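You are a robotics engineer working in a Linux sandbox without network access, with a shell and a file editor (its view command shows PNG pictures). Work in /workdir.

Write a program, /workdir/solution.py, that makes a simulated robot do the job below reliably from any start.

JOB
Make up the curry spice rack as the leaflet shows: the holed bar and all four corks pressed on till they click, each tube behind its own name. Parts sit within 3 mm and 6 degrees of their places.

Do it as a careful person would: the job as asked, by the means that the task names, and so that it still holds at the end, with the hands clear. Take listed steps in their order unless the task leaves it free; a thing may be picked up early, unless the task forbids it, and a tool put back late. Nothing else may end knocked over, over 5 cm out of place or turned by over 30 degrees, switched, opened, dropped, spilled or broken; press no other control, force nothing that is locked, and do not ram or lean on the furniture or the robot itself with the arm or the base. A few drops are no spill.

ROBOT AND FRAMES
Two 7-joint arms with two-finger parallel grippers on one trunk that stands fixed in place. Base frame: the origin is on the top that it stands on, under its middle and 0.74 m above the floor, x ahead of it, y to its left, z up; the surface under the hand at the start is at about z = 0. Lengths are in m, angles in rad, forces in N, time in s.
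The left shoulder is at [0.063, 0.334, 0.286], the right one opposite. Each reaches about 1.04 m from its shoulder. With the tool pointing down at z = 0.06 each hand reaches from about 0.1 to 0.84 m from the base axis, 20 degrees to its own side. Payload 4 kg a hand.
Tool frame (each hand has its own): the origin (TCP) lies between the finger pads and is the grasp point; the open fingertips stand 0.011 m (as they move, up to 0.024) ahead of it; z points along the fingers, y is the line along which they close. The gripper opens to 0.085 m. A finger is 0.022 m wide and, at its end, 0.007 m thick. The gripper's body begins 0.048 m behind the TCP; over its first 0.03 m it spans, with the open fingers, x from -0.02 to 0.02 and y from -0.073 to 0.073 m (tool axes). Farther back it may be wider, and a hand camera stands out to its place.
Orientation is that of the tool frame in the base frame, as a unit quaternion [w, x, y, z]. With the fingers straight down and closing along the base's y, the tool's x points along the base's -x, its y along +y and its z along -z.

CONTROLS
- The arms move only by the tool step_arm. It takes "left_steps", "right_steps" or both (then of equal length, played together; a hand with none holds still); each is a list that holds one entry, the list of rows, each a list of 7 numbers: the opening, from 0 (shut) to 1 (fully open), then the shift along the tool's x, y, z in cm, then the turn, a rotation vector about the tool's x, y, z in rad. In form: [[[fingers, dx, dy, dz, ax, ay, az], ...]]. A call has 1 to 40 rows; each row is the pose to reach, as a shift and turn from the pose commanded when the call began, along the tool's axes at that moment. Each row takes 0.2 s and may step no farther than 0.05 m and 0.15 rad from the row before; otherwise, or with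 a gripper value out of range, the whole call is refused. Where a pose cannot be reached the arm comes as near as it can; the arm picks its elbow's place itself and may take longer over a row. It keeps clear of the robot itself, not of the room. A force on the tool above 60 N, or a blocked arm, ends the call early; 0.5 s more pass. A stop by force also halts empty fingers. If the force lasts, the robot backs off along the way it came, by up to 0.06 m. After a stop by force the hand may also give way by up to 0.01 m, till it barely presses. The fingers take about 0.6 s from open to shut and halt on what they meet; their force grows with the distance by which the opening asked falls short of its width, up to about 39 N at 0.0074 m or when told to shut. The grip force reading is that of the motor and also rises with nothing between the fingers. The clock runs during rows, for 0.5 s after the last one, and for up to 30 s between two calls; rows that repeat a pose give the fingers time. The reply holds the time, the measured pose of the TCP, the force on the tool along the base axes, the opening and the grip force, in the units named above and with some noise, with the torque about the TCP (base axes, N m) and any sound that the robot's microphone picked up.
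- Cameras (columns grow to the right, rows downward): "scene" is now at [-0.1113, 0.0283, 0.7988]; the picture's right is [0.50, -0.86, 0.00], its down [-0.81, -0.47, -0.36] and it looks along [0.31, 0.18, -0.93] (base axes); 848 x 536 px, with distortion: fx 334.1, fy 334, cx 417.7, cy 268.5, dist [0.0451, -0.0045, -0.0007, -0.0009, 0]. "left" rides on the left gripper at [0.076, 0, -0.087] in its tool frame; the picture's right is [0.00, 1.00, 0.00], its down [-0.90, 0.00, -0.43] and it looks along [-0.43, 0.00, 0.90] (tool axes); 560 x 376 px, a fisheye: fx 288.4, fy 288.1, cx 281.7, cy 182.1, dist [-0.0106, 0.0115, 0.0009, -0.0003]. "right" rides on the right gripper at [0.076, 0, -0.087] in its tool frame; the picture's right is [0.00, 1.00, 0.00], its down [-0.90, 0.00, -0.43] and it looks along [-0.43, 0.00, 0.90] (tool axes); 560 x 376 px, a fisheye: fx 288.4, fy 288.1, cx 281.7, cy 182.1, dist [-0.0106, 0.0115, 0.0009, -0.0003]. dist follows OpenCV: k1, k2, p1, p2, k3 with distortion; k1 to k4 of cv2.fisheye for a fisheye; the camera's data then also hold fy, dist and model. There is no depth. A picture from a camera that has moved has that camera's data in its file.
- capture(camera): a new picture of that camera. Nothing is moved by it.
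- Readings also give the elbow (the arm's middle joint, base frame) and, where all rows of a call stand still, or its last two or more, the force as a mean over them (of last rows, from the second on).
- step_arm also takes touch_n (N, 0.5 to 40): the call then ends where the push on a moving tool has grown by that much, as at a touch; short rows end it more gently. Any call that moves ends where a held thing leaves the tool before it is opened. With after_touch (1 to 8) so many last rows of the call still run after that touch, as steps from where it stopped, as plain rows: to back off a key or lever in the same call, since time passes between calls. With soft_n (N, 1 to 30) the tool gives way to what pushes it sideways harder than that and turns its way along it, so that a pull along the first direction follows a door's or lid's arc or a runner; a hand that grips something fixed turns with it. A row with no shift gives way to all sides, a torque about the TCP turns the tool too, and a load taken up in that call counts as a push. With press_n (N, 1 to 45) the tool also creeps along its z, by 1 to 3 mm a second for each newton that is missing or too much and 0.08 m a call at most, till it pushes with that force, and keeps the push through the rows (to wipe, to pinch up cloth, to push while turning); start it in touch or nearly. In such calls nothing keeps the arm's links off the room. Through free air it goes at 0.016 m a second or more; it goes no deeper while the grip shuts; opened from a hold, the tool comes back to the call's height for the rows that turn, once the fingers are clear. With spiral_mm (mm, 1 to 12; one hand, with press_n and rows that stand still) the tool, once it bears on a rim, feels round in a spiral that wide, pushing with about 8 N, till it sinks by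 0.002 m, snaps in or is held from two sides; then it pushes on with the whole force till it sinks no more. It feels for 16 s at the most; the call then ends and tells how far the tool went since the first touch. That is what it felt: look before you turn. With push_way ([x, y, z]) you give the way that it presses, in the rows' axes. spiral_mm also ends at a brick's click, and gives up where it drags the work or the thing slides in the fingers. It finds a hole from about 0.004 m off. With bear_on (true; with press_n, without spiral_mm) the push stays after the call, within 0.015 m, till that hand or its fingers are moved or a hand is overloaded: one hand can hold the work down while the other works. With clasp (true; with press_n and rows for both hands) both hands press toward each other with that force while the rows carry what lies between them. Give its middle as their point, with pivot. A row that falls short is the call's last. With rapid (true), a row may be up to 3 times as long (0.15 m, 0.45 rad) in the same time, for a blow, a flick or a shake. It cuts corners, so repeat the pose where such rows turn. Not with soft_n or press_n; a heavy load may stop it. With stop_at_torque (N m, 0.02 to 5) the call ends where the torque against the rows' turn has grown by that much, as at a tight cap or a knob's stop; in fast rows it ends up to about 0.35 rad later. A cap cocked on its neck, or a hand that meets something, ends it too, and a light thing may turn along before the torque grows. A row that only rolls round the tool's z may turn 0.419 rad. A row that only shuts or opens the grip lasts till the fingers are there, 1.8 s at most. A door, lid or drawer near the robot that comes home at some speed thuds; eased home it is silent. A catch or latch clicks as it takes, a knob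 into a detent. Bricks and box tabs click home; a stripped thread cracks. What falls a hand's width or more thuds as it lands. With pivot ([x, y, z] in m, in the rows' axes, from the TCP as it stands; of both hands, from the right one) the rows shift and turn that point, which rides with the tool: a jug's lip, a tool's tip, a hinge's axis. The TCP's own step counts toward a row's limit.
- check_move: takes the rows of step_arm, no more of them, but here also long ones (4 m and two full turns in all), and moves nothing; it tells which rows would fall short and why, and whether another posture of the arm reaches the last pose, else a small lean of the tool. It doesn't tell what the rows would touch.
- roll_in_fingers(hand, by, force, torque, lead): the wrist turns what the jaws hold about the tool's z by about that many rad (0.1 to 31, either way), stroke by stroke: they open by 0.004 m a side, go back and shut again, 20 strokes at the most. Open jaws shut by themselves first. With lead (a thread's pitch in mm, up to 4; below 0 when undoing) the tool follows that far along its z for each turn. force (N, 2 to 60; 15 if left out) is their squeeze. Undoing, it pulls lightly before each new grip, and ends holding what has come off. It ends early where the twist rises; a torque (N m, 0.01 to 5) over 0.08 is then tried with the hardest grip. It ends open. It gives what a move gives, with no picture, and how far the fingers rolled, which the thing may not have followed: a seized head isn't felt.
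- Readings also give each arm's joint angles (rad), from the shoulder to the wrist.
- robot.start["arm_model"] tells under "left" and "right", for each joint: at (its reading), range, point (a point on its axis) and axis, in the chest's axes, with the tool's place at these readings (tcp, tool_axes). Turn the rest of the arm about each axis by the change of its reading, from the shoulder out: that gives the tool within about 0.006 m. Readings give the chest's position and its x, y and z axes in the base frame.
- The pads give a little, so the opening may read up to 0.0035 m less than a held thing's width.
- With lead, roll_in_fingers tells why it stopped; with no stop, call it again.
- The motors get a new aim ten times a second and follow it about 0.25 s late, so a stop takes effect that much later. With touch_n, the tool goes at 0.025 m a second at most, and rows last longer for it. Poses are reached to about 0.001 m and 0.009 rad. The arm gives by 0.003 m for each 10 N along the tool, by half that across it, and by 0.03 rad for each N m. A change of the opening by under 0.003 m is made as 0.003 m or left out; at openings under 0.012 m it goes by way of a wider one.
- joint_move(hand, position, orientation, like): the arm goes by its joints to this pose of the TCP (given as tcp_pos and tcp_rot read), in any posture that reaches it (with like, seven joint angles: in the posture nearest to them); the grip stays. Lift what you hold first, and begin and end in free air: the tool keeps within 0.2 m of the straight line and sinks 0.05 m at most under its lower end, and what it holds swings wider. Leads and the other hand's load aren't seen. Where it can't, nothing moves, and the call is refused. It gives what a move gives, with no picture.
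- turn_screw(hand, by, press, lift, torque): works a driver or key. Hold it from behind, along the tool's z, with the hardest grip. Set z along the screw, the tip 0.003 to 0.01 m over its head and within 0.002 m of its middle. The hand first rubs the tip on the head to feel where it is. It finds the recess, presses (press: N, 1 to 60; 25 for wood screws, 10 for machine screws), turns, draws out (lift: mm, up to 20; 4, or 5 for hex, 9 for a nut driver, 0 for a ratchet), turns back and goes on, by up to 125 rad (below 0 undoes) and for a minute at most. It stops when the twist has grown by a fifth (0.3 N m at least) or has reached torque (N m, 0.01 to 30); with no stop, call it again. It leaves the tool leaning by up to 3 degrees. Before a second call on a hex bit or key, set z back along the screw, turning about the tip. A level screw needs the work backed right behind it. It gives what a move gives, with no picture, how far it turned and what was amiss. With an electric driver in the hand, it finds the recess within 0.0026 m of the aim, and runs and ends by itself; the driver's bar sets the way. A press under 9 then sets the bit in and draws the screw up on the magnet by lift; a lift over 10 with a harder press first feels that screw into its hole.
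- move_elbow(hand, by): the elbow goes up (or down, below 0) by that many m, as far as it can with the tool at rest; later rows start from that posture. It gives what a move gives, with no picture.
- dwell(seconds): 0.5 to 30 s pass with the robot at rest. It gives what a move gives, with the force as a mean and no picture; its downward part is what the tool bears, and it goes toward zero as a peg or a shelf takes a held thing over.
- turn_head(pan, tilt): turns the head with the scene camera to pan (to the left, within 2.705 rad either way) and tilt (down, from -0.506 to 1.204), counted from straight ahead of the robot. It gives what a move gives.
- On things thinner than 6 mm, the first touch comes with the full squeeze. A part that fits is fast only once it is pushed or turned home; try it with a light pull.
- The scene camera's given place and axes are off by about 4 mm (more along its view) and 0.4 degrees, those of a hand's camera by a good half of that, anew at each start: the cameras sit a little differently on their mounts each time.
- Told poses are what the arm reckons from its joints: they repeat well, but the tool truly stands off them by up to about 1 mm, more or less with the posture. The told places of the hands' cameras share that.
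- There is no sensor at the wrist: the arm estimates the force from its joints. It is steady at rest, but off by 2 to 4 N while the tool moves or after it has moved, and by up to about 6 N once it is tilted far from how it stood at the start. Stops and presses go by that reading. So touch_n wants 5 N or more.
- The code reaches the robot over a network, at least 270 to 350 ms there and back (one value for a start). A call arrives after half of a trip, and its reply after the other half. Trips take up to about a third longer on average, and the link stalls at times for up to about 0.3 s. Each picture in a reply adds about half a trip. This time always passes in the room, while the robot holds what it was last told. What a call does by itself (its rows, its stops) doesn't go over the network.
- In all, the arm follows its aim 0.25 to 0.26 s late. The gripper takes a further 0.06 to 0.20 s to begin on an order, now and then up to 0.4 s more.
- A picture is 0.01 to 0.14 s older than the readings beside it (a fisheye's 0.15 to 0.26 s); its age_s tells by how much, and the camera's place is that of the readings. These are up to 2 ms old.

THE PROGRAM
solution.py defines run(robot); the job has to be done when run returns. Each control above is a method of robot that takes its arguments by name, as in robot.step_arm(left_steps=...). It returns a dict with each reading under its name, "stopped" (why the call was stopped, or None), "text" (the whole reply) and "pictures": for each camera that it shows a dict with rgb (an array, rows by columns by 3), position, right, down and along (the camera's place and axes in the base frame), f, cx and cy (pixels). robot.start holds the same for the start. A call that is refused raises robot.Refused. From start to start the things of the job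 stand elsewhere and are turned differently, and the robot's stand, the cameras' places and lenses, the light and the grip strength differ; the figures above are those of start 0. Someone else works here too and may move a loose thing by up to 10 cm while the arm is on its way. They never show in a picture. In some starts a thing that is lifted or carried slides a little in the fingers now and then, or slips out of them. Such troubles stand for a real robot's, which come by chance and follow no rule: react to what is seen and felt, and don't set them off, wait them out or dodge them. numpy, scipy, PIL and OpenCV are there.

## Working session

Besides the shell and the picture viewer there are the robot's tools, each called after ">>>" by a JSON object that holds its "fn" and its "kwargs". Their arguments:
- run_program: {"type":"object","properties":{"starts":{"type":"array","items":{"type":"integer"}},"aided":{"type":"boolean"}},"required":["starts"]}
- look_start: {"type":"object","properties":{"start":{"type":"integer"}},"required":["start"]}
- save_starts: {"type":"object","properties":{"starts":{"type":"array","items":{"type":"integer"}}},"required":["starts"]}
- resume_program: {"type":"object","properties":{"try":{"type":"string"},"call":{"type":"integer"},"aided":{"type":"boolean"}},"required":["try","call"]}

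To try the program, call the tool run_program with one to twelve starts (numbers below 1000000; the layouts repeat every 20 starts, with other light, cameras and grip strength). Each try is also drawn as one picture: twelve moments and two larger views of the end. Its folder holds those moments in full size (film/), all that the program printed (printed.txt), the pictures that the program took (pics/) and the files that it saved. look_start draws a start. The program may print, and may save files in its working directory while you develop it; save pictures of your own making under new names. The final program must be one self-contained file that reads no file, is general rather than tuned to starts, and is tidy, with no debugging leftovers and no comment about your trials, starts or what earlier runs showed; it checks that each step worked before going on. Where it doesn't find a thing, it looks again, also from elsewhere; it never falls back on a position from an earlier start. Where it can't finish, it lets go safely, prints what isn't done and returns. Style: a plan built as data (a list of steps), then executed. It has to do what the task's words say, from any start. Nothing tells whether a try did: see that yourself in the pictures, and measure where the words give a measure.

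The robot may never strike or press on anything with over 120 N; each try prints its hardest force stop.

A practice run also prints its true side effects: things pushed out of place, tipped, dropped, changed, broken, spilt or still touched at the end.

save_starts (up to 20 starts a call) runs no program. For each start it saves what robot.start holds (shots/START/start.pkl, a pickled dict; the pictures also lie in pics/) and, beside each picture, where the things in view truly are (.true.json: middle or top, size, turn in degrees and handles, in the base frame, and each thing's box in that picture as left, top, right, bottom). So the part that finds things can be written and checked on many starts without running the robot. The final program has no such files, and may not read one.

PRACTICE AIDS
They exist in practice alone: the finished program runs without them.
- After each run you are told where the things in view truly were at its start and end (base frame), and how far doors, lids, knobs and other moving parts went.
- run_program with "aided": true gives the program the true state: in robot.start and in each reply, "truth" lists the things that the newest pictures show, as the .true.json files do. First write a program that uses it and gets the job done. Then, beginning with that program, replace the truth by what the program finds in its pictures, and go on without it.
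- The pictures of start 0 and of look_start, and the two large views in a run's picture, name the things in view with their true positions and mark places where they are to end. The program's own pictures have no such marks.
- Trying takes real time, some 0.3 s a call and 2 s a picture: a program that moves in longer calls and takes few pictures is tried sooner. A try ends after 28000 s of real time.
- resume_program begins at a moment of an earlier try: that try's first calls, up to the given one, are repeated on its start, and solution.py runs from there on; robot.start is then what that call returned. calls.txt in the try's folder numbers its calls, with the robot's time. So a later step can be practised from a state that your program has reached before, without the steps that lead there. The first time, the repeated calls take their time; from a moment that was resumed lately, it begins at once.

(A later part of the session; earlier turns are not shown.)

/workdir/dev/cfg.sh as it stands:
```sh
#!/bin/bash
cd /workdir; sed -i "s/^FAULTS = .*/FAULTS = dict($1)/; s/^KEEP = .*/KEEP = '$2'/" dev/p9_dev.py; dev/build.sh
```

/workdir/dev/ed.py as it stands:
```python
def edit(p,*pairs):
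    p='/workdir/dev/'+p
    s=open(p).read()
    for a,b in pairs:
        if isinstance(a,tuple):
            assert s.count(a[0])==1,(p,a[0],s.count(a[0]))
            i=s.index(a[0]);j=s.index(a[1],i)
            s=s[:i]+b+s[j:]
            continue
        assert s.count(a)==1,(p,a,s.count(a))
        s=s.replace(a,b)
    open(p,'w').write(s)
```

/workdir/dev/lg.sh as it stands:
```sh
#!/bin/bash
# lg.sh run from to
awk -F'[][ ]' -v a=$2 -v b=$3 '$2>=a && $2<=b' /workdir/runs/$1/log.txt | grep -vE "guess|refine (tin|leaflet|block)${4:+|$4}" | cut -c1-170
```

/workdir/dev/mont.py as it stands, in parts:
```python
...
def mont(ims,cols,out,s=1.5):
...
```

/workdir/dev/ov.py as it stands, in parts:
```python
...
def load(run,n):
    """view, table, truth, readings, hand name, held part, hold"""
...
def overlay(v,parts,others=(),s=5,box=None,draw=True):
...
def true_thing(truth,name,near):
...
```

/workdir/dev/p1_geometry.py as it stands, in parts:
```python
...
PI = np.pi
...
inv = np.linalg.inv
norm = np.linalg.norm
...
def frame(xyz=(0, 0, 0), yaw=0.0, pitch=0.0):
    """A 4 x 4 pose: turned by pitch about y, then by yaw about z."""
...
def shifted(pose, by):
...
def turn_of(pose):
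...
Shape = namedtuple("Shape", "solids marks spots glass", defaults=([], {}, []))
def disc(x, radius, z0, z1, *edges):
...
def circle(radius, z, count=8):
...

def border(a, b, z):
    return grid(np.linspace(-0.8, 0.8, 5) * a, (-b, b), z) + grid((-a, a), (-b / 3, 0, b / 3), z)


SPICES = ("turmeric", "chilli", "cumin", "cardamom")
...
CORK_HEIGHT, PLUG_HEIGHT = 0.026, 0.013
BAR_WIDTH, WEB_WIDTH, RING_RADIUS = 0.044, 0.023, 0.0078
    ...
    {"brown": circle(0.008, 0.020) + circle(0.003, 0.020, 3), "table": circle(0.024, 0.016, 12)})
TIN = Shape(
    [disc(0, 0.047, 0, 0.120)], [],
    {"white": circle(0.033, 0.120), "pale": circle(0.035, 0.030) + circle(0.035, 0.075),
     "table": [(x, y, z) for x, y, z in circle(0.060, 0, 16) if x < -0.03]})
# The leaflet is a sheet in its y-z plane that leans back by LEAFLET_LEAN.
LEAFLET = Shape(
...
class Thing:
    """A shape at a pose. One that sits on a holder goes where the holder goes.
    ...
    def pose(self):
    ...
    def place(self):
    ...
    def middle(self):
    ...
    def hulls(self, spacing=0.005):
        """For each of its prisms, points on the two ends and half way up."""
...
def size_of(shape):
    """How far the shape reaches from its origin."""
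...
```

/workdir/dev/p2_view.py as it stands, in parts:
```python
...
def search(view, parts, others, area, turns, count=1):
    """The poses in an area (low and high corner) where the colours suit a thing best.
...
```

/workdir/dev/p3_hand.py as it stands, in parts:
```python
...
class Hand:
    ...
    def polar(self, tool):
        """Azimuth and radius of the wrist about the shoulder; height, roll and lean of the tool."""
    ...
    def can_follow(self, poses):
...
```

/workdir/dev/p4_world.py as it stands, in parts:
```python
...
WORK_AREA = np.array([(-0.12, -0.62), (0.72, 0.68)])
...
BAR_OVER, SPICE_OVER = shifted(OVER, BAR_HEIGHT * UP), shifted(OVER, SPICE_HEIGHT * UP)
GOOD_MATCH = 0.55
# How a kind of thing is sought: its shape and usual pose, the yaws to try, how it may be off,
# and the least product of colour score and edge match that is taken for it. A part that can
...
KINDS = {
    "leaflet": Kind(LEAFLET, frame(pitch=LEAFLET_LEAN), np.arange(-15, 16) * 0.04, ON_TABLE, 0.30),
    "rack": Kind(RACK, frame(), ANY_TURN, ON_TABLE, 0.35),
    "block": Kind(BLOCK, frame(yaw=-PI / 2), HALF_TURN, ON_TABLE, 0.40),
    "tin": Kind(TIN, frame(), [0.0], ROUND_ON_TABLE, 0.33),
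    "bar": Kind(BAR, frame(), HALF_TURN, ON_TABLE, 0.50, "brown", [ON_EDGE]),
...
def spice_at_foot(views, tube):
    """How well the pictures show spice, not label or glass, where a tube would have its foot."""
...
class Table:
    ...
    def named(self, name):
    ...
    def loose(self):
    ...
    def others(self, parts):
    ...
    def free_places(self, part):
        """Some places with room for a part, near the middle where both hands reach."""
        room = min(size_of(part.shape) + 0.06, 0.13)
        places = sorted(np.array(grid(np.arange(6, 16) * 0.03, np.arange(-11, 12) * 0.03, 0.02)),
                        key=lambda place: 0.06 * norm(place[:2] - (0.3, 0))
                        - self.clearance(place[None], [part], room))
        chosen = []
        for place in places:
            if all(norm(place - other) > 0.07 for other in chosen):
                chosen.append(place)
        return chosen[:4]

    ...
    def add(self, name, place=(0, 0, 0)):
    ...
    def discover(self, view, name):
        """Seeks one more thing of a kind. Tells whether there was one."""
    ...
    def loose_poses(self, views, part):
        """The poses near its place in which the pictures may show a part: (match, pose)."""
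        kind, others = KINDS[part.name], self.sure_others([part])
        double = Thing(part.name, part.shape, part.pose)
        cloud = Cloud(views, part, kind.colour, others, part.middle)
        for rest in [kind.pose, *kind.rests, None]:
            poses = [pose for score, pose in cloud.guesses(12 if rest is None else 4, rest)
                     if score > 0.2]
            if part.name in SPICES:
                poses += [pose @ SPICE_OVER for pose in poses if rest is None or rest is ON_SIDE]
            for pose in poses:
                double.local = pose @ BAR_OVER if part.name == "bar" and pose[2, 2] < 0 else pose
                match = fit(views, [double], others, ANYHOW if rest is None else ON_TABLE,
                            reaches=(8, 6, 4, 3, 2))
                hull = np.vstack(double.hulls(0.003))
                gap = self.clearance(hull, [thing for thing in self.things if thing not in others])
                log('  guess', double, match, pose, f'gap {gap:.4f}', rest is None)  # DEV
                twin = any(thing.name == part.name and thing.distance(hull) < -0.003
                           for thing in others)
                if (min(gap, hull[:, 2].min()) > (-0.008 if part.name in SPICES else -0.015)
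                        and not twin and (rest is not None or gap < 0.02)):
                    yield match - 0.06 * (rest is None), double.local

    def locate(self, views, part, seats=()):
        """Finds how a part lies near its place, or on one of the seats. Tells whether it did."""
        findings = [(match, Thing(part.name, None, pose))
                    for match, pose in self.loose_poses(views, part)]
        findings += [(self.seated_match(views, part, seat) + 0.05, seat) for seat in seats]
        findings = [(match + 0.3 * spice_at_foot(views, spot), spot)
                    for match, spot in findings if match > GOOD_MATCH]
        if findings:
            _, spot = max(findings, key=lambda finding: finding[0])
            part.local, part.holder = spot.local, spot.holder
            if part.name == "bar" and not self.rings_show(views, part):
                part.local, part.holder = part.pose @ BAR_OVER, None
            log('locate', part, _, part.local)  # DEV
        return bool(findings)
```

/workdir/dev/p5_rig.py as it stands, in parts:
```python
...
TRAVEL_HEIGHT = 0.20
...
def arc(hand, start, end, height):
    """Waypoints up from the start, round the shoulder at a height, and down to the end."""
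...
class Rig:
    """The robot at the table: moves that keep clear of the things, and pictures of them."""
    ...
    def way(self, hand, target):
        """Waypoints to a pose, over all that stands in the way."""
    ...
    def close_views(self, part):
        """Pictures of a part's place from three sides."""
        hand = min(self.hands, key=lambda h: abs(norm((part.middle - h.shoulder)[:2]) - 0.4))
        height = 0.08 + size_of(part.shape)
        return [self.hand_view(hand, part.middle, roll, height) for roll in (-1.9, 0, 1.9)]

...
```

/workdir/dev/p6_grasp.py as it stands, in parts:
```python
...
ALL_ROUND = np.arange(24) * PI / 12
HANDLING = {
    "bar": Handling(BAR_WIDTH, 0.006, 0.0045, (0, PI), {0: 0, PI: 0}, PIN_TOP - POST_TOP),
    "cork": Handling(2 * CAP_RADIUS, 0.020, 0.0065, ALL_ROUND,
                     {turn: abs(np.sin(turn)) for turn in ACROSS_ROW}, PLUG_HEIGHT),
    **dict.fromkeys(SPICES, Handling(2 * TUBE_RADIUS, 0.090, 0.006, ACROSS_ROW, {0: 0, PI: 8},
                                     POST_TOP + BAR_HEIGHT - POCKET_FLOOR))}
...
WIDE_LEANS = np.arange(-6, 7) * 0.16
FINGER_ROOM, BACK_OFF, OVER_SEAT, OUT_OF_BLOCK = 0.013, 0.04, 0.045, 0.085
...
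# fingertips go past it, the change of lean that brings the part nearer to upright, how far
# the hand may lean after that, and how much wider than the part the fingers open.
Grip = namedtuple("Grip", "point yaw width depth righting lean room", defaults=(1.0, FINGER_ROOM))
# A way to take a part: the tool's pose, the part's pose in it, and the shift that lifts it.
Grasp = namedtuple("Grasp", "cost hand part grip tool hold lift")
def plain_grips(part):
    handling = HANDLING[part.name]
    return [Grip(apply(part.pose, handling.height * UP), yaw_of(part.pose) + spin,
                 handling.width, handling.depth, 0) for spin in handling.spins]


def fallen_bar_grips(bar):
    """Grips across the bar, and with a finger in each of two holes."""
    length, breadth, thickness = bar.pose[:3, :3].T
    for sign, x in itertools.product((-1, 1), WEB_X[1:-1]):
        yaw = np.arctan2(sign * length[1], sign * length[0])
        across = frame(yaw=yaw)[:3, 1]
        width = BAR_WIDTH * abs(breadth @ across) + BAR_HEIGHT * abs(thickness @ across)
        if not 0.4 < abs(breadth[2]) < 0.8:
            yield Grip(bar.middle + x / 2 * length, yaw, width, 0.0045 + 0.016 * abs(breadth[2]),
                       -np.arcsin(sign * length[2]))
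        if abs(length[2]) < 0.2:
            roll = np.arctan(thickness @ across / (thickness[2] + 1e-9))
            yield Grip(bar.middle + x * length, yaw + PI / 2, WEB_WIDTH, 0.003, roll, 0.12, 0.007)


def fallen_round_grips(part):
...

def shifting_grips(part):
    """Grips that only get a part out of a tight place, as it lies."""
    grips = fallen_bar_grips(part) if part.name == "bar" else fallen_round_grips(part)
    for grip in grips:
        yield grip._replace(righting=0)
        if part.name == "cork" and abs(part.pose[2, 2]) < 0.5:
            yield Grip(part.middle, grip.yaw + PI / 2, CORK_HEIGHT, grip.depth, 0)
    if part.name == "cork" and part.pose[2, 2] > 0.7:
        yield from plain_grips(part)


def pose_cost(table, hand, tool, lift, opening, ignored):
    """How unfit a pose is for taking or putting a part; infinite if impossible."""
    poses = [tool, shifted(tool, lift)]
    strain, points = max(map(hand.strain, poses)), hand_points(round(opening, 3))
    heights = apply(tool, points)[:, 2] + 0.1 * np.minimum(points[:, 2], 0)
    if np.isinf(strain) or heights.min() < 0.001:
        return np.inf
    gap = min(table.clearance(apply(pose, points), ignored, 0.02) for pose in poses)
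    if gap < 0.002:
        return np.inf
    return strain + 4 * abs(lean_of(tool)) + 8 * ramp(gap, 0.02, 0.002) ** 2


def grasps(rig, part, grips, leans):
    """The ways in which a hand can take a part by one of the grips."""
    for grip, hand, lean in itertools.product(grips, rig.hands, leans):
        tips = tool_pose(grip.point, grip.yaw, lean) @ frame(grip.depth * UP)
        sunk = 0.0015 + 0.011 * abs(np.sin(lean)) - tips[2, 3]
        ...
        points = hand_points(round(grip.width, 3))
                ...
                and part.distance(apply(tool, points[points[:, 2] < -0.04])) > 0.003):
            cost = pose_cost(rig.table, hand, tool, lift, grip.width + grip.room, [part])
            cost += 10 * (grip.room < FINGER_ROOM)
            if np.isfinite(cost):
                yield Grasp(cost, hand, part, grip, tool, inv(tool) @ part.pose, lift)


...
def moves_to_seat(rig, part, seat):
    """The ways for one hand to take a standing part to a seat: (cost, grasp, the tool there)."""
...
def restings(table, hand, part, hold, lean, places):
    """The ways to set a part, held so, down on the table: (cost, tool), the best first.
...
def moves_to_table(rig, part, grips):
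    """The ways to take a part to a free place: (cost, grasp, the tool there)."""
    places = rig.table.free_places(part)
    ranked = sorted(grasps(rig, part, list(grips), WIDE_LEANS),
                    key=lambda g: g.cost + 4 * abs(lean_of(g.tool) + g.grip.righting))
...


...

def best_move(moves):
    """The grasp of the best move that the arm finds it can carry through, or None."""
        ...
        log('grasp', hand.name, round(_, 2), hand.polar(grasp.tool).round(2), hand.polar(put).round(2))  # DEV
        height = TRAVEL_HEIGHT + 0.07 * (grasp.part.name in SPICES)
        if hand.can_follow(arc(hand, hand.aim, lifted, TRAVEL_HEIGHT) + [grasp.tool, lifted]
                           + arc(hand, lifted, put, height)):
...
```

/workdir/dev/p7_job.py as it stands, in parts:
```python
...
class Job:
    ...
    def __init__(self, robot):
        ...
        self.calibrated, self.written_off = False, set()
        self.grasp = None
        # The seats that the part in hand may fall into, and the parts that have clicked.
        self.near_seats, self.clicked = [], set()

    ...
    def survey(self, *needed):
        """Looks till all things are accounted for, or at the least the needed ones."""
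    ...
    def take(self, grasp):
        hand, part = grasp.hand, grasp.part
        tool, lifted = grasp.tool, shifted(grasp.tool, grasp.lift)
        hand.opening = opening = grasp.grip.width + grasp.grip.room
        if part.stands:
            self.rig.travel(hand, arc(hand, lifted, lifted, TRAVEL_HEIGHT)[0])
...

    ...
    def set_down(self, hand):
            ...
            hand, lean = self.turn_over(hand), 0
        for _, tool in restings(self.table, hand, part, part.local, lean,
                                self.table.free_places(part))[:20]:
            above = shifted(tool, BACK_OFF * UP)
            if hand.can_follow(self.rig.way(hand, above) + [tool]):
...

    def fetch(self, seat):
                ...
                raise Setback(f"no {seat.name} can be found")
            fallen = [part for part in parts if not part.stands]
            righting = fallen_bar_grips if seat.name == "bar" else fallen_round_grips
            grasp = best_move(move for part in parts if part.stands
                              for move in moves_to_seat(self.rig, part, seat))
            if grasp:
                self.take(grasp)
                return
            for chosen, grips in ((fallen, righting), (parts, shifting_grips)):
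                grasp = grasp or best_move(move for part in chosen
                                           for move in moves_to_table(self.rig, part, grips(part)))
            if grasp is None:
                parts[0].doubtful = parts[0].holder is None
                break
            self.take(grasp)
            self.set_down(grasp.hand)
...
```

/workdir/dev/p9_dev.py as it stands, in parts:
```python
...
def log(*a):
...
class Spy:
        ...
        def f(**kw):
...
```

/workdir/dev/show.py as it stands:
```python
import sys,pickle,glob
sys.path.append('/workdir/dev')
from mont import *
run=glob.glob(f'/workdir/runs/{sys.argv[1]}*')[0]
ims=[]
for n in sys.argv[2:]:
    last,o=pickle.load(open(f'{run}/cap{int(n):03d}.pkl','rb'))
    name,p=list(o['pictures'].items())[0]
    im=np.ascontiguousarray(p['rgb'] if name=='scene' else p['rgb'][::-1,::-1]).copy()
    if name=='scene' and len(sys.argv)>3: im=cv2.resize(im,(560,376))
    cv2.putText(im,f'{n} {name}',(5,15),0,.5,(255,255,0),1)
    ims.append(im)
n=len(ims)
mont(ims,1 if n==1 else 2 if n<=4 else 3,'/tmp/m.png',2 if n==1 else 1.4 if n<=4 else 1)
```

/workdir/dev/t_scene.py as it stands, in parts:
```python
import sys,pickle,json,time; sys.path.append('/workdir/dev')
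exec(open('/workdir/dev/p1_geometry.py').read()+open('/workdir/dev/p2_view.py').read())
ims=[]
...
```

View /tmp/m.png

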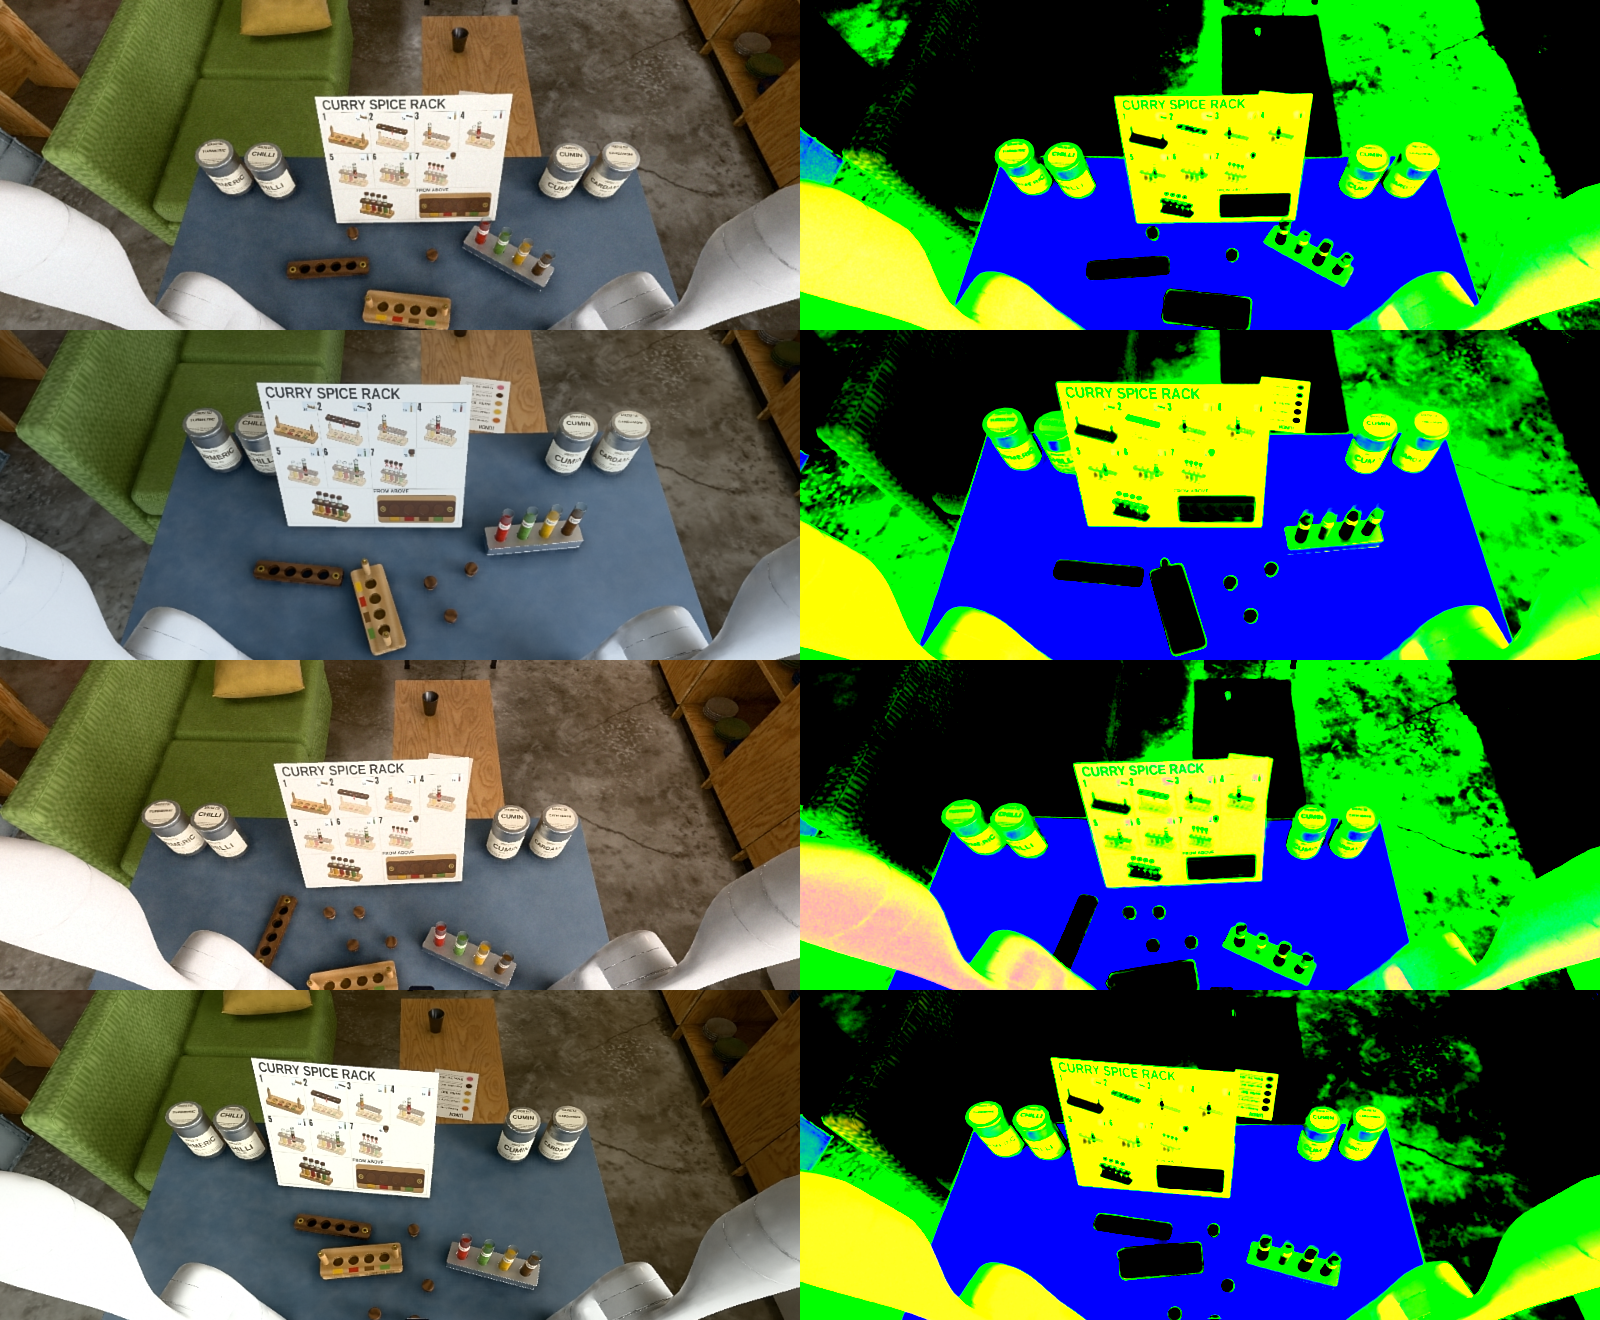

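```bash
cd /workdir && cat > /tmp/t.py <<'E'
import sys; sys.path.append('/workdir/dev')
from ov import *
Q=[]
solution.log=lambda *a:Q.append(a[2])
def shape(r,spots): return Shape([disc(0,r,0,.120)],[],spots)
near=lambda r,z,n:[p for p in circle(r,z,n) if p[0]<-.5*r]
S={'a':shape(.047,{"white":near(.045,.02,16)+near(.045,.07,16),"pale":circle(.033,.12),"table":near(.06,0,16)}),
   'b':shape(.045,{"white":near(.045,.02,16)+near(.045,.07,16),"pale":circle(.033,.12),"table":near(.06,0,16)})}
key=sys.argv[1]
KINDS['tin']=KINDS['tin']._replace(shape=S[key],least=.2)
for r in sorted(glob.glob('/workdir/runs/01[178]*')):
    v,tb,truth,*_=load(r,7);v=load(r,6)[0]
    if r.endswith('011_start0'): print([t['size'] for t in truth if 'tin' in t['name']][:1])
    tb.things=[t for t in tb.things if t.name!='tin'];Q.clear()
    while len(tb.named('tin'))<5 and tb.discover(v,'tin'): pass
    print(r[-7:],*[f'{t.place[0]:.2f},{t.place[1]:.2f}:{q:.2f}' for t,q in zip(tb.named('tin'),Q)])
E
(python3 /tmp/t.py a > /tmp/a.txt & python3 /tmp/t.py b > /tmp/b.txt; wait); cat /tmp/a.txt; head -8 /tmp/b.txt
```

```text
[]
_start0 0.51,0.65:0.45 0.49,-0.34:0.49 0.50,-0.22:0.44 0.15,0.66:0.28 0.47,0.51:0.31
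_start2 0.66,-0.40:0.63 0.68,0.61:0.62 0.66,-0.28:0.57 0.67,0.50:0.54 0.15,0.66:0.22
_start3 0.66,-0.49:0.52 0.67,-0.38:0.47 0.67,0.39:0.42 0.69,0.51:0.37
[]
_start0 0.49,-0.22:0.65 0.49,-0.34:0.61 0.51,0.65:0.57 0.51,0.52:0.34 0.15,0.66:0.25
_start2 0.66,-0.40:0.78 0.67,-0.28:0.68 0.67,0.49:0.55 0.68,0.62:0.54 0.15,0.66:0.22
_start3 0.66,-0.38:0.70 0.66,-0.50:0.67 0.68,0.51:0.45 0.67,0.39:0.24Traceback (most recent call last):
  File "/tmp/t.py", line 12, in <module>
    v,tb,truth,*_=load(r,7);v=load(r,6)[0]
                  ~~~~^^^^^
  File "/workdir/dev/ov.py", line 12, in load
    l,o=pickle.load(open(f'{run}/cap{n:03d}.pkl','rb'));h=list(o['pictures'])[0];st=l['state']
                    ~~~~^^^^^^^^^^^^^^^^^^^^^^^^^^^^^^
FileNotFoundError: [Errno 2] No such file or directory: '/workdir/runs/011_start4/cap007.pkl'
Traceback (most recent call last):
  File "/tmp/t.py", line 12, in <module>
    v,tb,truth,*_=load(r,7);v=load(r,6)[0]
                  ~~~~^^^^^
  File "/workdir/dev/ov.py", line 12, in load
    l,o=pickle.load(open(f'{run}/cap{n:03d}.pkl','rb'));h=list(o['pictures'])[0];st=l['state']
                    ~~~~^^^^^^^^^^^^^^^^^^^^^^^^^^^^^^
FileNotFoundError: [Errno 2] No such file or directory: '/workdir/runs/011_start4/cap007.pkl'
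```

```bash
cd /workdir && grep -oh '"name": "chilli storage tin"[^}]*' shots/0/pics/*scene.true.json; cat > /tmp/t.py <<'E'
import sys; sys.path.append('/workdir/dev')
from ov import *
Q=[]
solution.log=lambda *a:Q.append(a[2])
def shape(r,spots): return Shape([disc(0,r,0,.120)],[],spots)
near=lambda r,z,n:[p for p in circle(r,z,n) if p[0]<-.5*r]
S={k:shape(r,{"white":near(.045,.02,16)+near(.045,.07,16),"pale":circle(.033,.12),"table":near(.06,0,16)}) for k,r in (('a',.045),('b',.046))}
key=sys.argv[1]
KINDS['tin']=KINDS['tin']._replace(shape=S[key],least=.15)
for r in sorted(glob.glob('/workdir/runs/01[178]*')):
    ns=sorted(int(f.split('cap')[-1][:-4]) for f in glob.glob(r+'/cap*.pkl'))
    v,tb,truth,*_=load(r,ns[1]);v=load(r,ns[0])[0]
    tb.things=[t for t in tb.things if t.name!='tin'];Q.clear()
    if key=='b':
      for _ in range(5):
        t=tb.add('tin');(q,t.local),=search(v,[t],tb.others([t]),WORK_AREA,[0.]);Q.append(q)
    else:
      while len(tb.named('tin'))<5 and tb.discover(v,'tin'): pass
    print(r[-2:],*[f'{t.place[0]*100:.0f},{t.place[1]*100:.0f}:{q*100:.0f}' for t,q in zip(tb.named('tin'),Q)])
E
(python3 /tmp/t.py a > /tmp/a.txt & python3 /tmp/t.py b > /tmp/b.txt; wait); paste /tmp/a.txt /tmp/b.txt
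```

```text
"name": "chilli storage tin", "centre": [0.504, 0.53, 0.06], "size": [0.092, 0.092, 0.12], "yaw": -94.0, "tilt": 0, "foot_top_z": [0.0, 0.12], "box": [354, 81, 390, 138]
t0 49,-22:65 49,-34:61 51,65:57 51,52:34 15,66:25	t0 51,65:92 16,66:91 51,53:90 50,-22:87 50,-34:85
t2 66,-40:78 67,-28:68 67,49:55 68,62:54 15,66:22	t2 68,61:96 67,49:96 67,-40:95 15,66:92 67,-28:91
t3 66,-38:70 66,-50:67 68,51:45 67,39:24 22,64:19	t3 68,51:97 67,-38:95 67,39:95 67,-50:94 24,67:83
t4 51,50:66 50,-49:62 49,-38:60 50,38:47	t4 50,-49:91 52,50:90 50,-38:88 51,38:87 25,67:87
t5 66,-45:75 66,-33:74 66,43:63 67,55:61 14,63:24	t5 67,55:96 66,43:96 66,-45:95 66,-33:94 25,67:85
t6 63,-49:61 64,-38:55 65,38:52 67,49:43 25,64:16	t6 64,-49:97 66,49:97 64,-37:96 65,38:94 23,66:83
t7 60,-43:76 60,-55:63 62,44:41 13,-62:36 61,32:34	t7 60,-55:96 60,33:94 60,-43:93 61,45:93 14,-62:86
t8 65,-38:75 66,-50:69 67,50:44	t8 66,-38:95 66,-50:95 67,50:95 23,67:81 14,-62:76
t9 63,61:80 62,49:76 61,-28:70 61,-40:64 15,64:23	t9 63,61:97 62,48:93 61,-40:92 15,64:90 61,-28:85
t0 49,-22:65 49,-34:61 51,65:57 51,52:34 15,66:25	t0 51,65:92 16,66:91 51,53:90 50,-22:87 50,-34:85
t1 67,-40:81 67,-28:76 67,48:61 68,60:61 16,65:26	t1 67,48:97 68,60:97 67,-40:97 17,67:94 67,-28:93
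25 65,-33:76 65,-45:75 67,44:69 68,55:40	25 68,55:98 67,43:97 66,-33:96 66,-45:96 25,68:87
26 66,-37:79 66,-49:69 66,39:65 67,52:59 23,67:16	26 67,51:98 66,39:97 66,-37:96 66,-49:96 21,66:81
27 59,-43:76 59,-55:58 61,44:44 60,33:44 13,-61:32	27 60,32:97 61,44:96 60,-55:96 60,-43:95 13,-62:86
t8 65,-38:78 65,-50:65 67,50:49	t8 66,-38:96 66,-50:96 67,50:94 22,66:81 14,-62:77
20 51,-24:73 51,-36:72 53,65:64 52,53:56 17,66:23	20 53,64:94 52,52:91 52,-24:88 27,68:88 52,-36:87
22 65,-39:71 66,-28:71 65,61:67 64,49:60 14,67:24	22 65,60:97 65,-40:96 65,48:96 14,67:94 65,-28:90
23 67,-38:73 67,-50:68 67,38:56 68,49:47 28,66:17	23 67,38:98 68,50:98 68,-50:97 68,-38:96 24,65:83
24 51,-50:65 51,-38:63 52,51:60 51,39:59	24 52,50:95 52,38:94 52,-50:94 51,-38:90 24,67:85
28 67,-38:68 66,-50:65 67,50:43 66,39:44 23,64:18	28 67,51:98 66,-50:97 66,-38:95 21,66:81 66,39:81
29 62,61:75 61,-40:74 61,49:70 61,-28:68 15,67:24	29 62,61:97 62,48:94 61,-40:94 16,66:93 61,-28:90
t5 66,-45:74 66,-33:72 66,43:69 67,55:59 15,63:25	t5 66,43:96 67,55:96 67,-45:95 66,-33:93 26,67:85
t7 60,-43:75 60,-55:65 59,33:54 62,44:34 13,-62:32	t7 60,-55:95 60,33:95 61,44:93 60,-43:93 14,-62:86
```

```bash
cd /workdir && cat > /tmp/e.py <<'E'
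import sys; sys.path.append('/workdir/dev')
from ed import edit
edit('p1_geometry.py',
(("TIN = Shape(","# The leaflet is a sheet"),'''TIN = Shape(
    [disc(0, 0.045, 0, 0.120)], [],
    {"white": near_side(0.045, 0.020) + near_side(0.045, 0.070), "pale": circle(0.033, 0.120),
     "table": near_side(0.060, 0)})
'''),
("def border(a, b, z):",'''def near_side(radius, z):
    return [point for point in circle(radius, z, 16) if point[0] < -radius / 2]


def border(a, b, z):'''))
edit('p4_world.py',
("ROUND_ON_TABLE, 0.33)","ROUND_ON_TABLE, 0.30)"),
("(-0.008 if part.name in SPICES else -0.015)","(-0.015 if part.name == \"bar\" else -0.007)"),
("""        findings = [(match + 0.3 * spice_at_foot(views, spot), spot)
                    for match, spot in findings if match > GOOD_MATCH]
""","""        findings = [(match + 0.3 * spice_at_foot(views, spot), spot) for match, spot in findings
                    if match > (CORK_MATCH if part.name == "cork" else GOOD_MATCH)]
"""),
("GOOD_MATCH = 0.55\n","GOOD_MATCH, CORK_MATCH = 0.55, 0.69\n"),
("return chosen[:4]","return chosen[:6]"))
edit('p5_rig.py',("height = 0.08 + size_of(part.shape)","height = max(0.08 + size_of(part.shape), 0.14)"))
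edit('p6_grasp.py',
("""the hand may lean after that, and how much wider than the part the fingers open.
Grip = namedtuple("Grip", "point yaw width depth righting lean room", defaults=(1.0, FINGER_ROOM))
""","""the hand may lean after that, how much wider than the part the fingers open, and a cost.
Grip = namedtuple("Grip", "point yaw width depth righting lean room cost",
                  defaults=(0, 1.0, FINGER_ROOM, 0))
"""),
("handling.width, handling.depth, 0) for spin","handling.width, handling.depth) for spin"),
("            yield Grip(bar.middle + x * length, yaw + PI / 2, WEB_WIDTH, 0.003, roll, 0.12, 0.007)\n",
"""            yield Grip(bar.middle + x * length, yaw + PI / 2, WEB_WIDTH, 0.003, roll,
                       lean=0.12, room=0.007, cost=10)
"""),
("""            cost += 10 * (grip.room < FINGER_ROOM)
            if np.isfinite(cost):
                yield Grasp(cost, hand,""","""            if np.isfinite(cost):
                yield Grasp(cost + grip.cost, hand,"""),
(("def shifting_grips(part):","def pose_cost("),'''def righting_grips(part):
    """Grips by which a fallen part can be brought nearer to upright."""
    return fallen_bar_grips(part) if part.name == "bar" else fallen_round_grips(part)


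def shifting_grips(part):
    """Grips that only get a part out of a tight place, as it lies."""
    for grip in righting_grips(part):
        yield grip._replace(righting=0)
    if part.name == "cork":
        hull = np.vstack(part.hulls()) - part.middle
        for yaw, aside in itertools.product(ALL_ROUND, (0, -0.006, 0.006)):
            heading, across = frame(yaw=yaw)[:3, :2].T
            low, high = min(hull @ across), max(hull @ across)
            yield Grip(part.middle + aside * heading + (low + high) / 2 * across, yaw, high - low,
                       0.004, cost=3 + 400 * (abs(aside) + high - low - CORK_HEIGHT))


'''),
(("def best_move(moves):","        height = TRAVEL_HEIGHT + 0.07"),'''def can_be_righted(rig, part, pose):
    """Whether a part that is left at a pose stands, or can be taken from there to be stood up."""
    if part.name == "bar" or pose[2, 2] > 0.9:
        return True
    double = Thing(part.name, part.shape, pose)
    return any(grasp.cost < 5 for grasp in grasps(rig, double, righting_grips(double), WIDE_LEANS))


def best_move(rig, moves, tried):
    """The grasp of the best move that the arm finds it can carry through, or None.

    A grasp that is like those tried before counts as worse.
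    """
    def worth(move):
        cost, grasp, _ = move
        repeats = sum(other.hand is grasp.hand and norm((other.tool - grasp.tool)[:3, 3]) < 0.015
                      and norm(turn_of(inv(other.tool) @ grasp.tool)) < 0.2 for other in tried)
        return cost + 6 * max(repeats - grasp.part.stands, 0)

    for _, grasp, put in sorted(moves, key=worth)[:40]:
        hand, lifted = grasp.hand, shifted(grasp.tool, grasp.lift)
        log('grasp', hand.name, round(_, 2), hand.polar(grasp.tool).round(2), hand.polar(put).round(2))  # DEV
'''),
("hand.can_follow(arc(hand, hand.aim, lifted, TRAVEL_HEIGHT) + [grasp.tool, lifted]","hand.can_follow(rig.way(hand, lifted) + [grasp.tool, lifted]"),
("lift, grip.width + grip.room, [part])","lift, grip.width + grip.room, ignored)"),
("    for grip, hand, lean in itertools.product(grips, rig.hands, leans):\n","    ignored = [part] + [hand.load for hand in rig.hands]\n    for grip, hand, lean in itertools.product(grips, rig.hands, leans):\n"),
("def worth(move)","def badness(move)"),("key=worth","key=badness"))
edit('p7_job.py',
("        self.grasp = None\n","        self.grasp, self.tried = None, []\n"),
("        tool, lifted = grasp.tool, shifted(grasp.tool, grasp.lift)\n","        tool, lifted = grasp.tool, shifted(grasp.tool, grasp.lift)\n        self.tried.append(grasp)\n"),
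("""        for _, tool in restings(self.table, hand, part, part.local, lean,
                                self.table.free_places(part))[:20]:
""","""        options = restings(self.table, hand, part, part.local, lean, self.table.free_places(part))
        options.sort(key=lambda pair: not can_be_righted(self.rig, part, pair[1] @ part.local))
        for _, tool in options[:30]:
"""),
(("            fallen = [part for part in parts if not part.stands]","            self.take(grasp)\n            self.set_down"),'''            fallen = [part for part in parts if not part.stands]
            grasp = best_move(self.rig, (move for part in parts if part.stands
                                         for move in moves_to_seat(self.rig, part, seat)), self.tried)
            if grasp:
                self.take(grasp)
                return
            for chosen, grips in ((fallen, righting_grips), (parts, shifting_grips)):
                moves = (move for part in chosen for move in moves_to_table(self.rig, part, grips))
                grasp = grasp or best_move(self.rig, moves, self.tried)
            if grasp is None:
                for part in parts:
                    part.doubtful = part.holder is None
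                break
'''),
("        for _ in range(5):\n            self.survey(","        for _ in range(6):\n            self.survey("))
edit('p6_grasp.py',("grasps(rig, part, list(grips), WIDE_LEANS)","grasps(rig, part, grips(part), WIDE_LEANS)"))
E
python3 /tmp/e.py; dev/cfg.sh "cork=4" ""; cat > dev/t_moves.py <<'E'
import sys,time; sys.path.append('/workdir/dev')
from ov import *
solution.log=lambda *a:None
class R: pass
r=R();r.start=pickle.load(open('/workdir/shots/1/start.pkl','rb'))
for spec in sys.argv[1:]:
    run,n=spec.split(':')
    n=max(c for c in (int(f.split('cap')[-1][:-4]) for f in glob.glob(f'/workdir/runs/{run}/cap*.pkl')) if c<=int(n))
    rig=Rig(r);rig.table=load(run,n)[1]
    for p in rig.table.loose():
        if p.name in HANDLING:
            for g in (righting_grips,shifting_grips):
                t=time.time();m=sorted(moves_to_table(rig,p,g),key=lambda m:m[0])
                print(spec,p.middle.round(3),round(p.pose[2,2],2),g.__name__,len(m),m and (round(m[0][0],1),m[0][1].hand.name,m[0][1].hand.polar(m[0][1].tool).round(2),round(m[0][1].grip.width,3)),round(time.time()-t,1),'s')
E
python3 dev/t_moves.py 018_start29:491 018_start28:400 018_start23:875 018_start23:369 018_start24:559 018_start7:318 | sed 's/np.float64//g'
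```

```text
018_start29:491 [0.297 0.13  0.014] 0.36 righting_grips 0 [] 0.1 s
018_start29:491 [0.297 0.13  0.014] 0.36 shifting_grips 20 ((15.9), 'left', array([-0.6 ,  0.36,  0.03,  1.  ,  0.16]), (0.036)) 6.8 s
018_start28:400 [0.276 0.025 0.014] 0.36 righting_grips 0 [] 0.1 s
018_start28:400 [0.276 0.025 0.014] 0.36 shifting_grips 24 ((14.4), 'left', array([-0.97,  0.38,  0.03, -0.2 ,  0.  ]), (0.033)) 7.3 s
018_start28:400 [0.302 0.05  0.013] 1.0 righting_grips 0 [] 0.7 s
018_start28:400 [0.302 0.05  0.013] 1.0 shifting_grips 0 [] 4.2 s
018_start28:400 [ 0.466 -0.066  0.014] 0.36 righting_grips 0 [] 0.1 s
018_start28:400 [ 0.466 -0.066  0.014] 0.36 shifting_grips 0 [] 2.9 s
018_start23:875 [ 0.391 -0.065  0.014] 0.0 righting_grips 0 [] 0.1 s
018_start23:875 [ 0.391 -0.065  0.014] 0.0 shifting_grips 0 [] 4.1 s
018_start23:875 [ 0.343 -0.007  0.127] 1.0 righting_grips 40 ((2.0), 'left', array([-0.87,  0.44,  0.15,  0.23,  0.  ]), 0.029) 6.7 s
018_start23:875 [ 0.343 -0.007  0.127] 1.0 shifting_grips 40 ((2.0), 'left', array([-0.87,  0.44,  0.15,  0.23,  0.  ]), 0.029) 10.3 s
018_start23:369 [0.151 0.109 0.013] 1.0 righting_grips 40 ((3.6), 'right', array([ 1.37,  0.45,  0.04, -1.24,  0.  ]), 0.029) 7.0 s
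018_start23:369 [0.151 0.109 0.013] 1.0 shifting_grips 40 ((3.6), 'right', array([ 1.37,  0.45,  0.04, -1.24,  0.  ]), 0.029) 9.3 s
018_start23:369 [0.298 0.036 0.014] -0.0 righting_grips 0 [] 0.1 s
018_start23:369 [0.298 0.036 0.014] -0.0 shifting_grips 0 [] 3.8 s
018_start23:369 [0.153 0.11  0.013] 1.0 righting_grips 40 ((3.6), 'right', array([ 1.36,  0.45,  0.04, -1.24,  0.  ]), 0.029) 7.1 s
018_start23:369 [0.153 0.11  0.013] 1.0 shifting_grips 40 ((3.6), 'right', array([ 1.36,  0.45,  0.04, -1.24,  0.  ]), 0.029) 9.2 s
018_start24:559 [0.02  0.267 0.014] 0.0 righting_grips 0 [] 0.1 s
018_start24:559 [0.02  0.267 0.014] 0.0 shifting_grips 4 ((24.3), 'right', array([ 1.51,  0.36,  0.03, -0.08, -0.8 ]), (0.031)) 1.6 s
018_start7:318 [0.217 0.162 0.014] -0.0 righting_grips 6 ((7.4), 'right', array([ 0.86,  0.66,  0.02,  1.92, -0.96]), 0.029) 1.0 s
018_start7:318 [0.217 0.162 0.014] -0.0 shifting_grips 40 ((4.6), 'right', array([ 1.26,  0.52,  0.03, -0.09,  0.  ]), (0.027)) 9.4 s
018_start7:318 [0.097 0.137 0.013] -1.0 righting_grips 6 ((8.4), 'left', array([-0.21,  0.28,  0.03, -2.  , -0.96]), 0.021) 1.4 s
018_start7:318 [0.097 0.137 0.013] -1.0 shifting_grips 40 ((0.6), 'right', array([1.49, 0.47, 0.04, 0.2 , 0.  ]), 0.021) 9.4 s
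```

```bash
cd /workdir && f(){ dev/lg.sh $1 $2 $3 "seek tin|refine|STEP|held|short|press|HEARD|CHECK" | sed -E 's/ d=\[[^]]*\] r=\[[^]]*\]//; s/ +/ /g'; }; f 018_start23 336 392; ls runs/018_start23/cap3[4-6]?.pkl | sed 's/.*cap//;s/.pkl//' | tr '\n' ' '; python3 dev/show.py 018_start23 $(ls runs/018_start23/cap3[4-6]?.pkl | sed 's/.*cap//;s/.pkl//' | head -4); grep -E "^\[35[0-2] .*guess" runs/018_start23/log.txt | sed -E 's/ d=\[[^]]*\] r=\[[^]]*\]//; s/ +/ /g; s/ERR.*tilt/tilt/' | cut -c 18- | sort -t= -k2 -r | head -12
```

```text
[336 747s] once the cork slipped out of the fingers
[336 747s] SETBACK the cork slipped out of the fingers
[340 757s] DROPPED cork [([0.514, 0.075, 0.015], 90), ([0.328, -0.033, 0.037], 90)]
[350 778s] seat cork q=0.25 at [ 0.358 -0.043 0.127] ERR [-15. 33.7 -0. ] yaw 52.7 tilt 0/0.0
[350 778s] locate cork q=0.68 at [0.298 0.036 0.014] ERR [-30.3 68.7 -22.6] yaw 62.8 tilt 90/90.0
[363 816s] seat cork q=0.38 at [ 0.358 -0.042 0.127] ERR [-15.3 34.7 0.2] yaw 52.7 tilt 0/0.0
[363 816s] locate cork q=0.55 at [ 0.391 -0.065 0.014] ERR [ 63. -32.5 -22.6] yaw 46.0 tilt 90/90.0
[366 828s] grasp right 3.86 [1.36 0.45 0.04 1.82 0. ] [0.77 0.41 0.15 0.82 0. ]
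[370 841s] seek cork q=0.52 at [0.153 0.11 0.013] ERR [-0.2 -0.4 0. ] yaw -76.9 tilt 0/0.0
[370 841s] SETBACK the cork doesn't show as it should
[384 877s] seat cork q=0.00 at [ 0.358 -0.042 0.127] ERR [-14.9 35.1 0. ] yaw 52.7 tilt 0/0.0
[384 877s] locate cork q=0.90 at [0.153 0.109 0.013] ERR [-0.1 -1.2 0. ] yaw 86.8 tilt 0/0.0
[388 895s] grasp right 3.71 [1.37 0.45 0.04 1.38 0. ] [0.77 0.41 0.15 0.82 0. ]
[391 905s] seek cork q=0.52 at [0.151 0.109 0.013] ERR [-1.6 -1.2 0. ] yaw -87.0 tilt 0/0.0
[391 905s] SETBACK the cork doesn't show as it should
340 344 347 350 357 360 363 cork q=0.68 at [0.298 0.036 0.014] tilt 90/90.0 gap -0.0102 False
cork q=0.68 at [0.298 0.036 0.014] tilt 90/90.0 gap -0.0102 False
cork q=0.68 at [0.298 0.035 0.014] tilt 90/90.0 gap -0.0102 False
cork q=0.68 at [0.298 0.034 0.014] tilt 90/90.0 gap -0.0102 False
cork q=0.56 at [0.298 0.037 0.014] tilt 90/68.8 gap -0.0105 False
cork q=0.52 at [0.311 0.037 0.014] tilt 90/68.8 gap -0.0109 False
cork q=0.43 at [0.299 0.033 0.013] tilt 90/0.0 gap -0.0090 False
cork q=0.42 at [0.299 0.032 0.013] tilt 90/0.0 gap -0.0090 False
cork q=0.41 at [0.3 0.032 0.013] tilt 90/0.0 gap -0.0090 False
cork q=0.40 at [ 0.373 -0.076 0.134] tilt 0/164.2 gap -0.0053 True
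cork q=0.39 at [0.296 0.044 0.014] tilt 90/68.8 gap -0.0109 False
cork q=0.36 at [0.329 0.001 0.148] tilt 0/147.8 gap 0.0048 True
```

View /tmp/m.png

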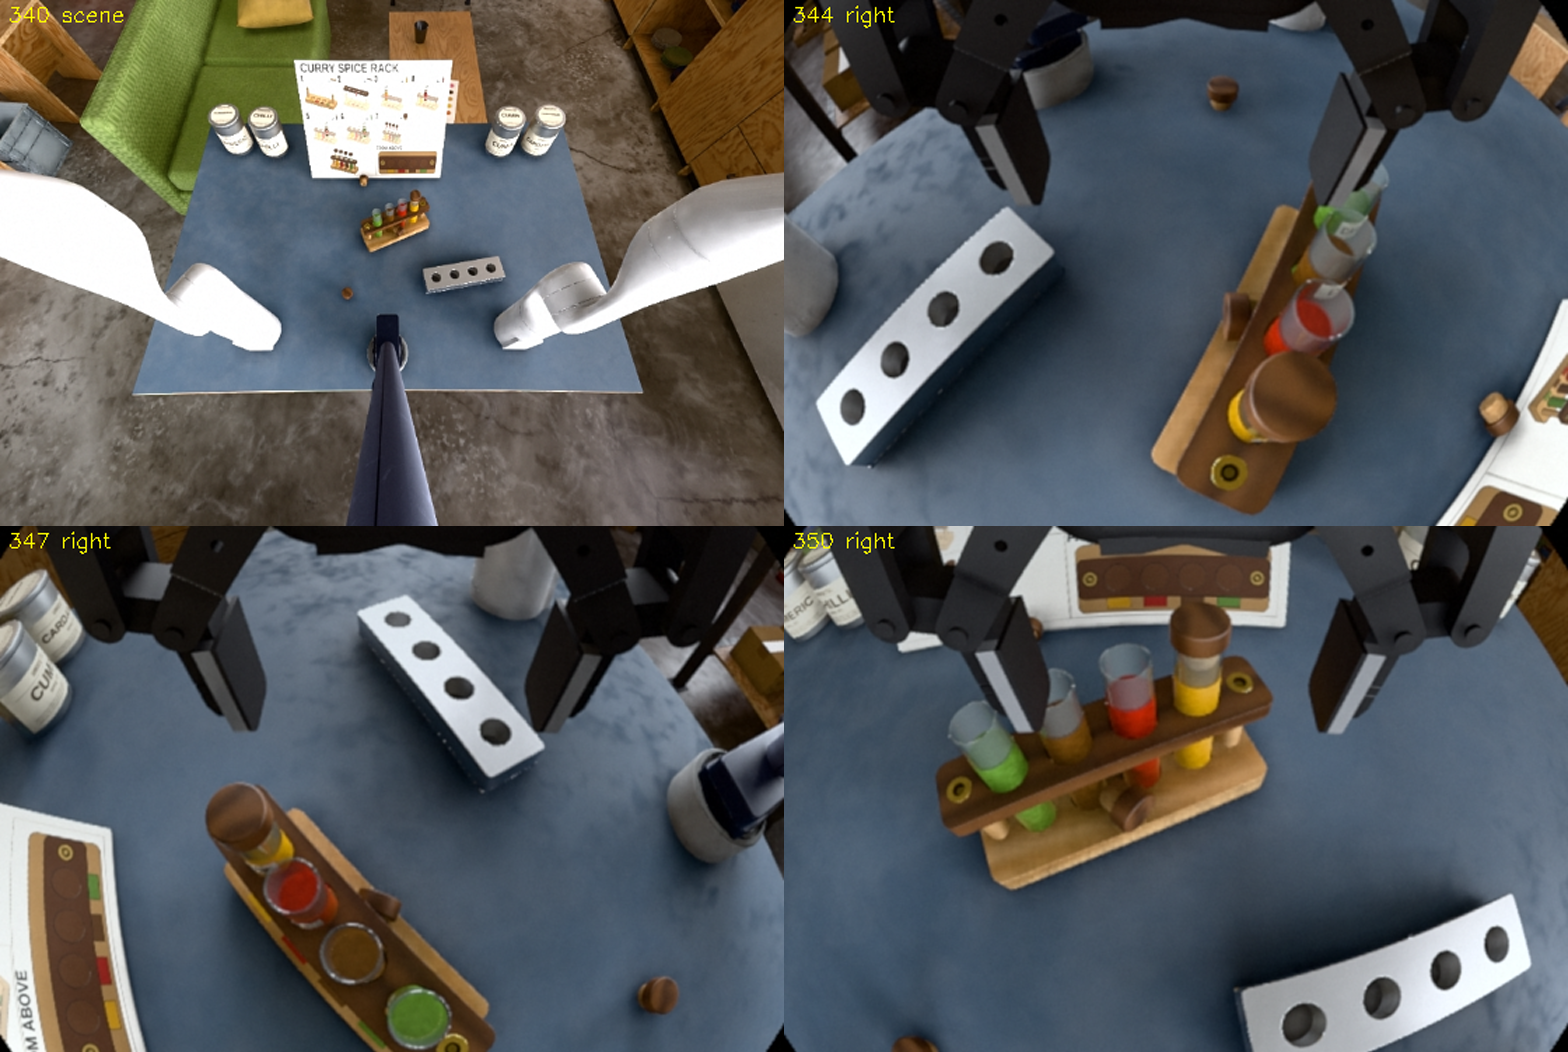

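```bash
cd /workdir && grep -E "^\[(369|370|391) " runs/018_start23/log.txt | cut -c1-130; grep -hE "^\[31[0-2] " runs/018_start20/log.txt | cut -c1-170; grep -h "refine cork" runs/01[78]*/log.txt | sed -E 's/.*q=([0-9.]+).*/\1/' | awk '{h[int($1*20)/20]++} END{for(k in h) print k,h[k]}' | sort -n | tr '\n' ';'; cat > /tmp/t.py <<'E'
import sys; sys.path.append('/workdir/dev')
from ov import *
ims=[]
for r,n,near in (('018_start23',370,(.153,.11,0)),('018_start23',391,(.153,.11,0)),('018_start20',312,None)):
    v,tb,truth,*_=load(r,n)
    c=true_thing(truth,'cork',near) if near else true_thing(truth,'cork',[t for t in tb.named('cork') if t.holder and t.holder.name=='cumin'][0].middle)
    ims+=[np.ascontiguousarray(cv2.resize(v.lens['rgb'][::-1,::-1],(500,400))),overlay(v,[c],box=(100,80))]
mont(ims,4,'/tmp/m.png',.8)
E
python3 /tmp/t.py
```

```text
[370 841s] refine cork q=0.00 at [0.153 0.11  0.013] d=[0. 0. 0.] r=[ 0.  0. -0.] ERR [-0.2 -0.4  0. ] yaw -76.9 tilt 0/0.0
[370 841s] seek cork q=0.52 at [0.153 0.11  0.013] d=[0. 0. 0.] r=[ 0.  0. -0.] ERR [-0.2 -0.4  0. ] yaw -76.9 tilt 0/0.0
[370 841s] SETBACK the cork doesn't show as it should
[391 905s] refine cork q=0.00 at [0.151 0.109 0.013] d=[0. 0. 0.] r=[0. 0. 0.] ERR [-1.6 -1.2  0. ] yaw -87.0 tilt 0/0.0
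[391 905s] seek cork q=0.52 at [0.151 0.109 0.013] d=[0. 0. 0.] r=[0. 0. 0.] ERR [-1.6 -1.2  0. ] yaw -87.0 tilt 0/0.0
[391 905s] SETBACK the cork doesn't show as it should
[312 611s] refine rack q=0.88 at [0.104 0.156 0.04 ] d=[0.1 0.1 0. ] r=[0.  0.  0.2] ERR [-0.8  0.2  0. ] yaw 0.1 tilt 0/0.0
[312 611s]   seat cork q=0.54 at [0.108 0.137 0.127] d=[ 0.1 -0.6  0.3] r=[ 0.  0. -0.] ERR [-0.4 -0.  -0.7] yaw 16.1 tilt 0/0.0
[312 611s] SETBACK the cork doesn't show on its seat
0 2;0.35 1;0.45 1;0.5 1;0.6 5;0.65 4;0.7 14;0.75 20;0.8 42;0.85 145;0.9 252;0.95 176;1 174;
```

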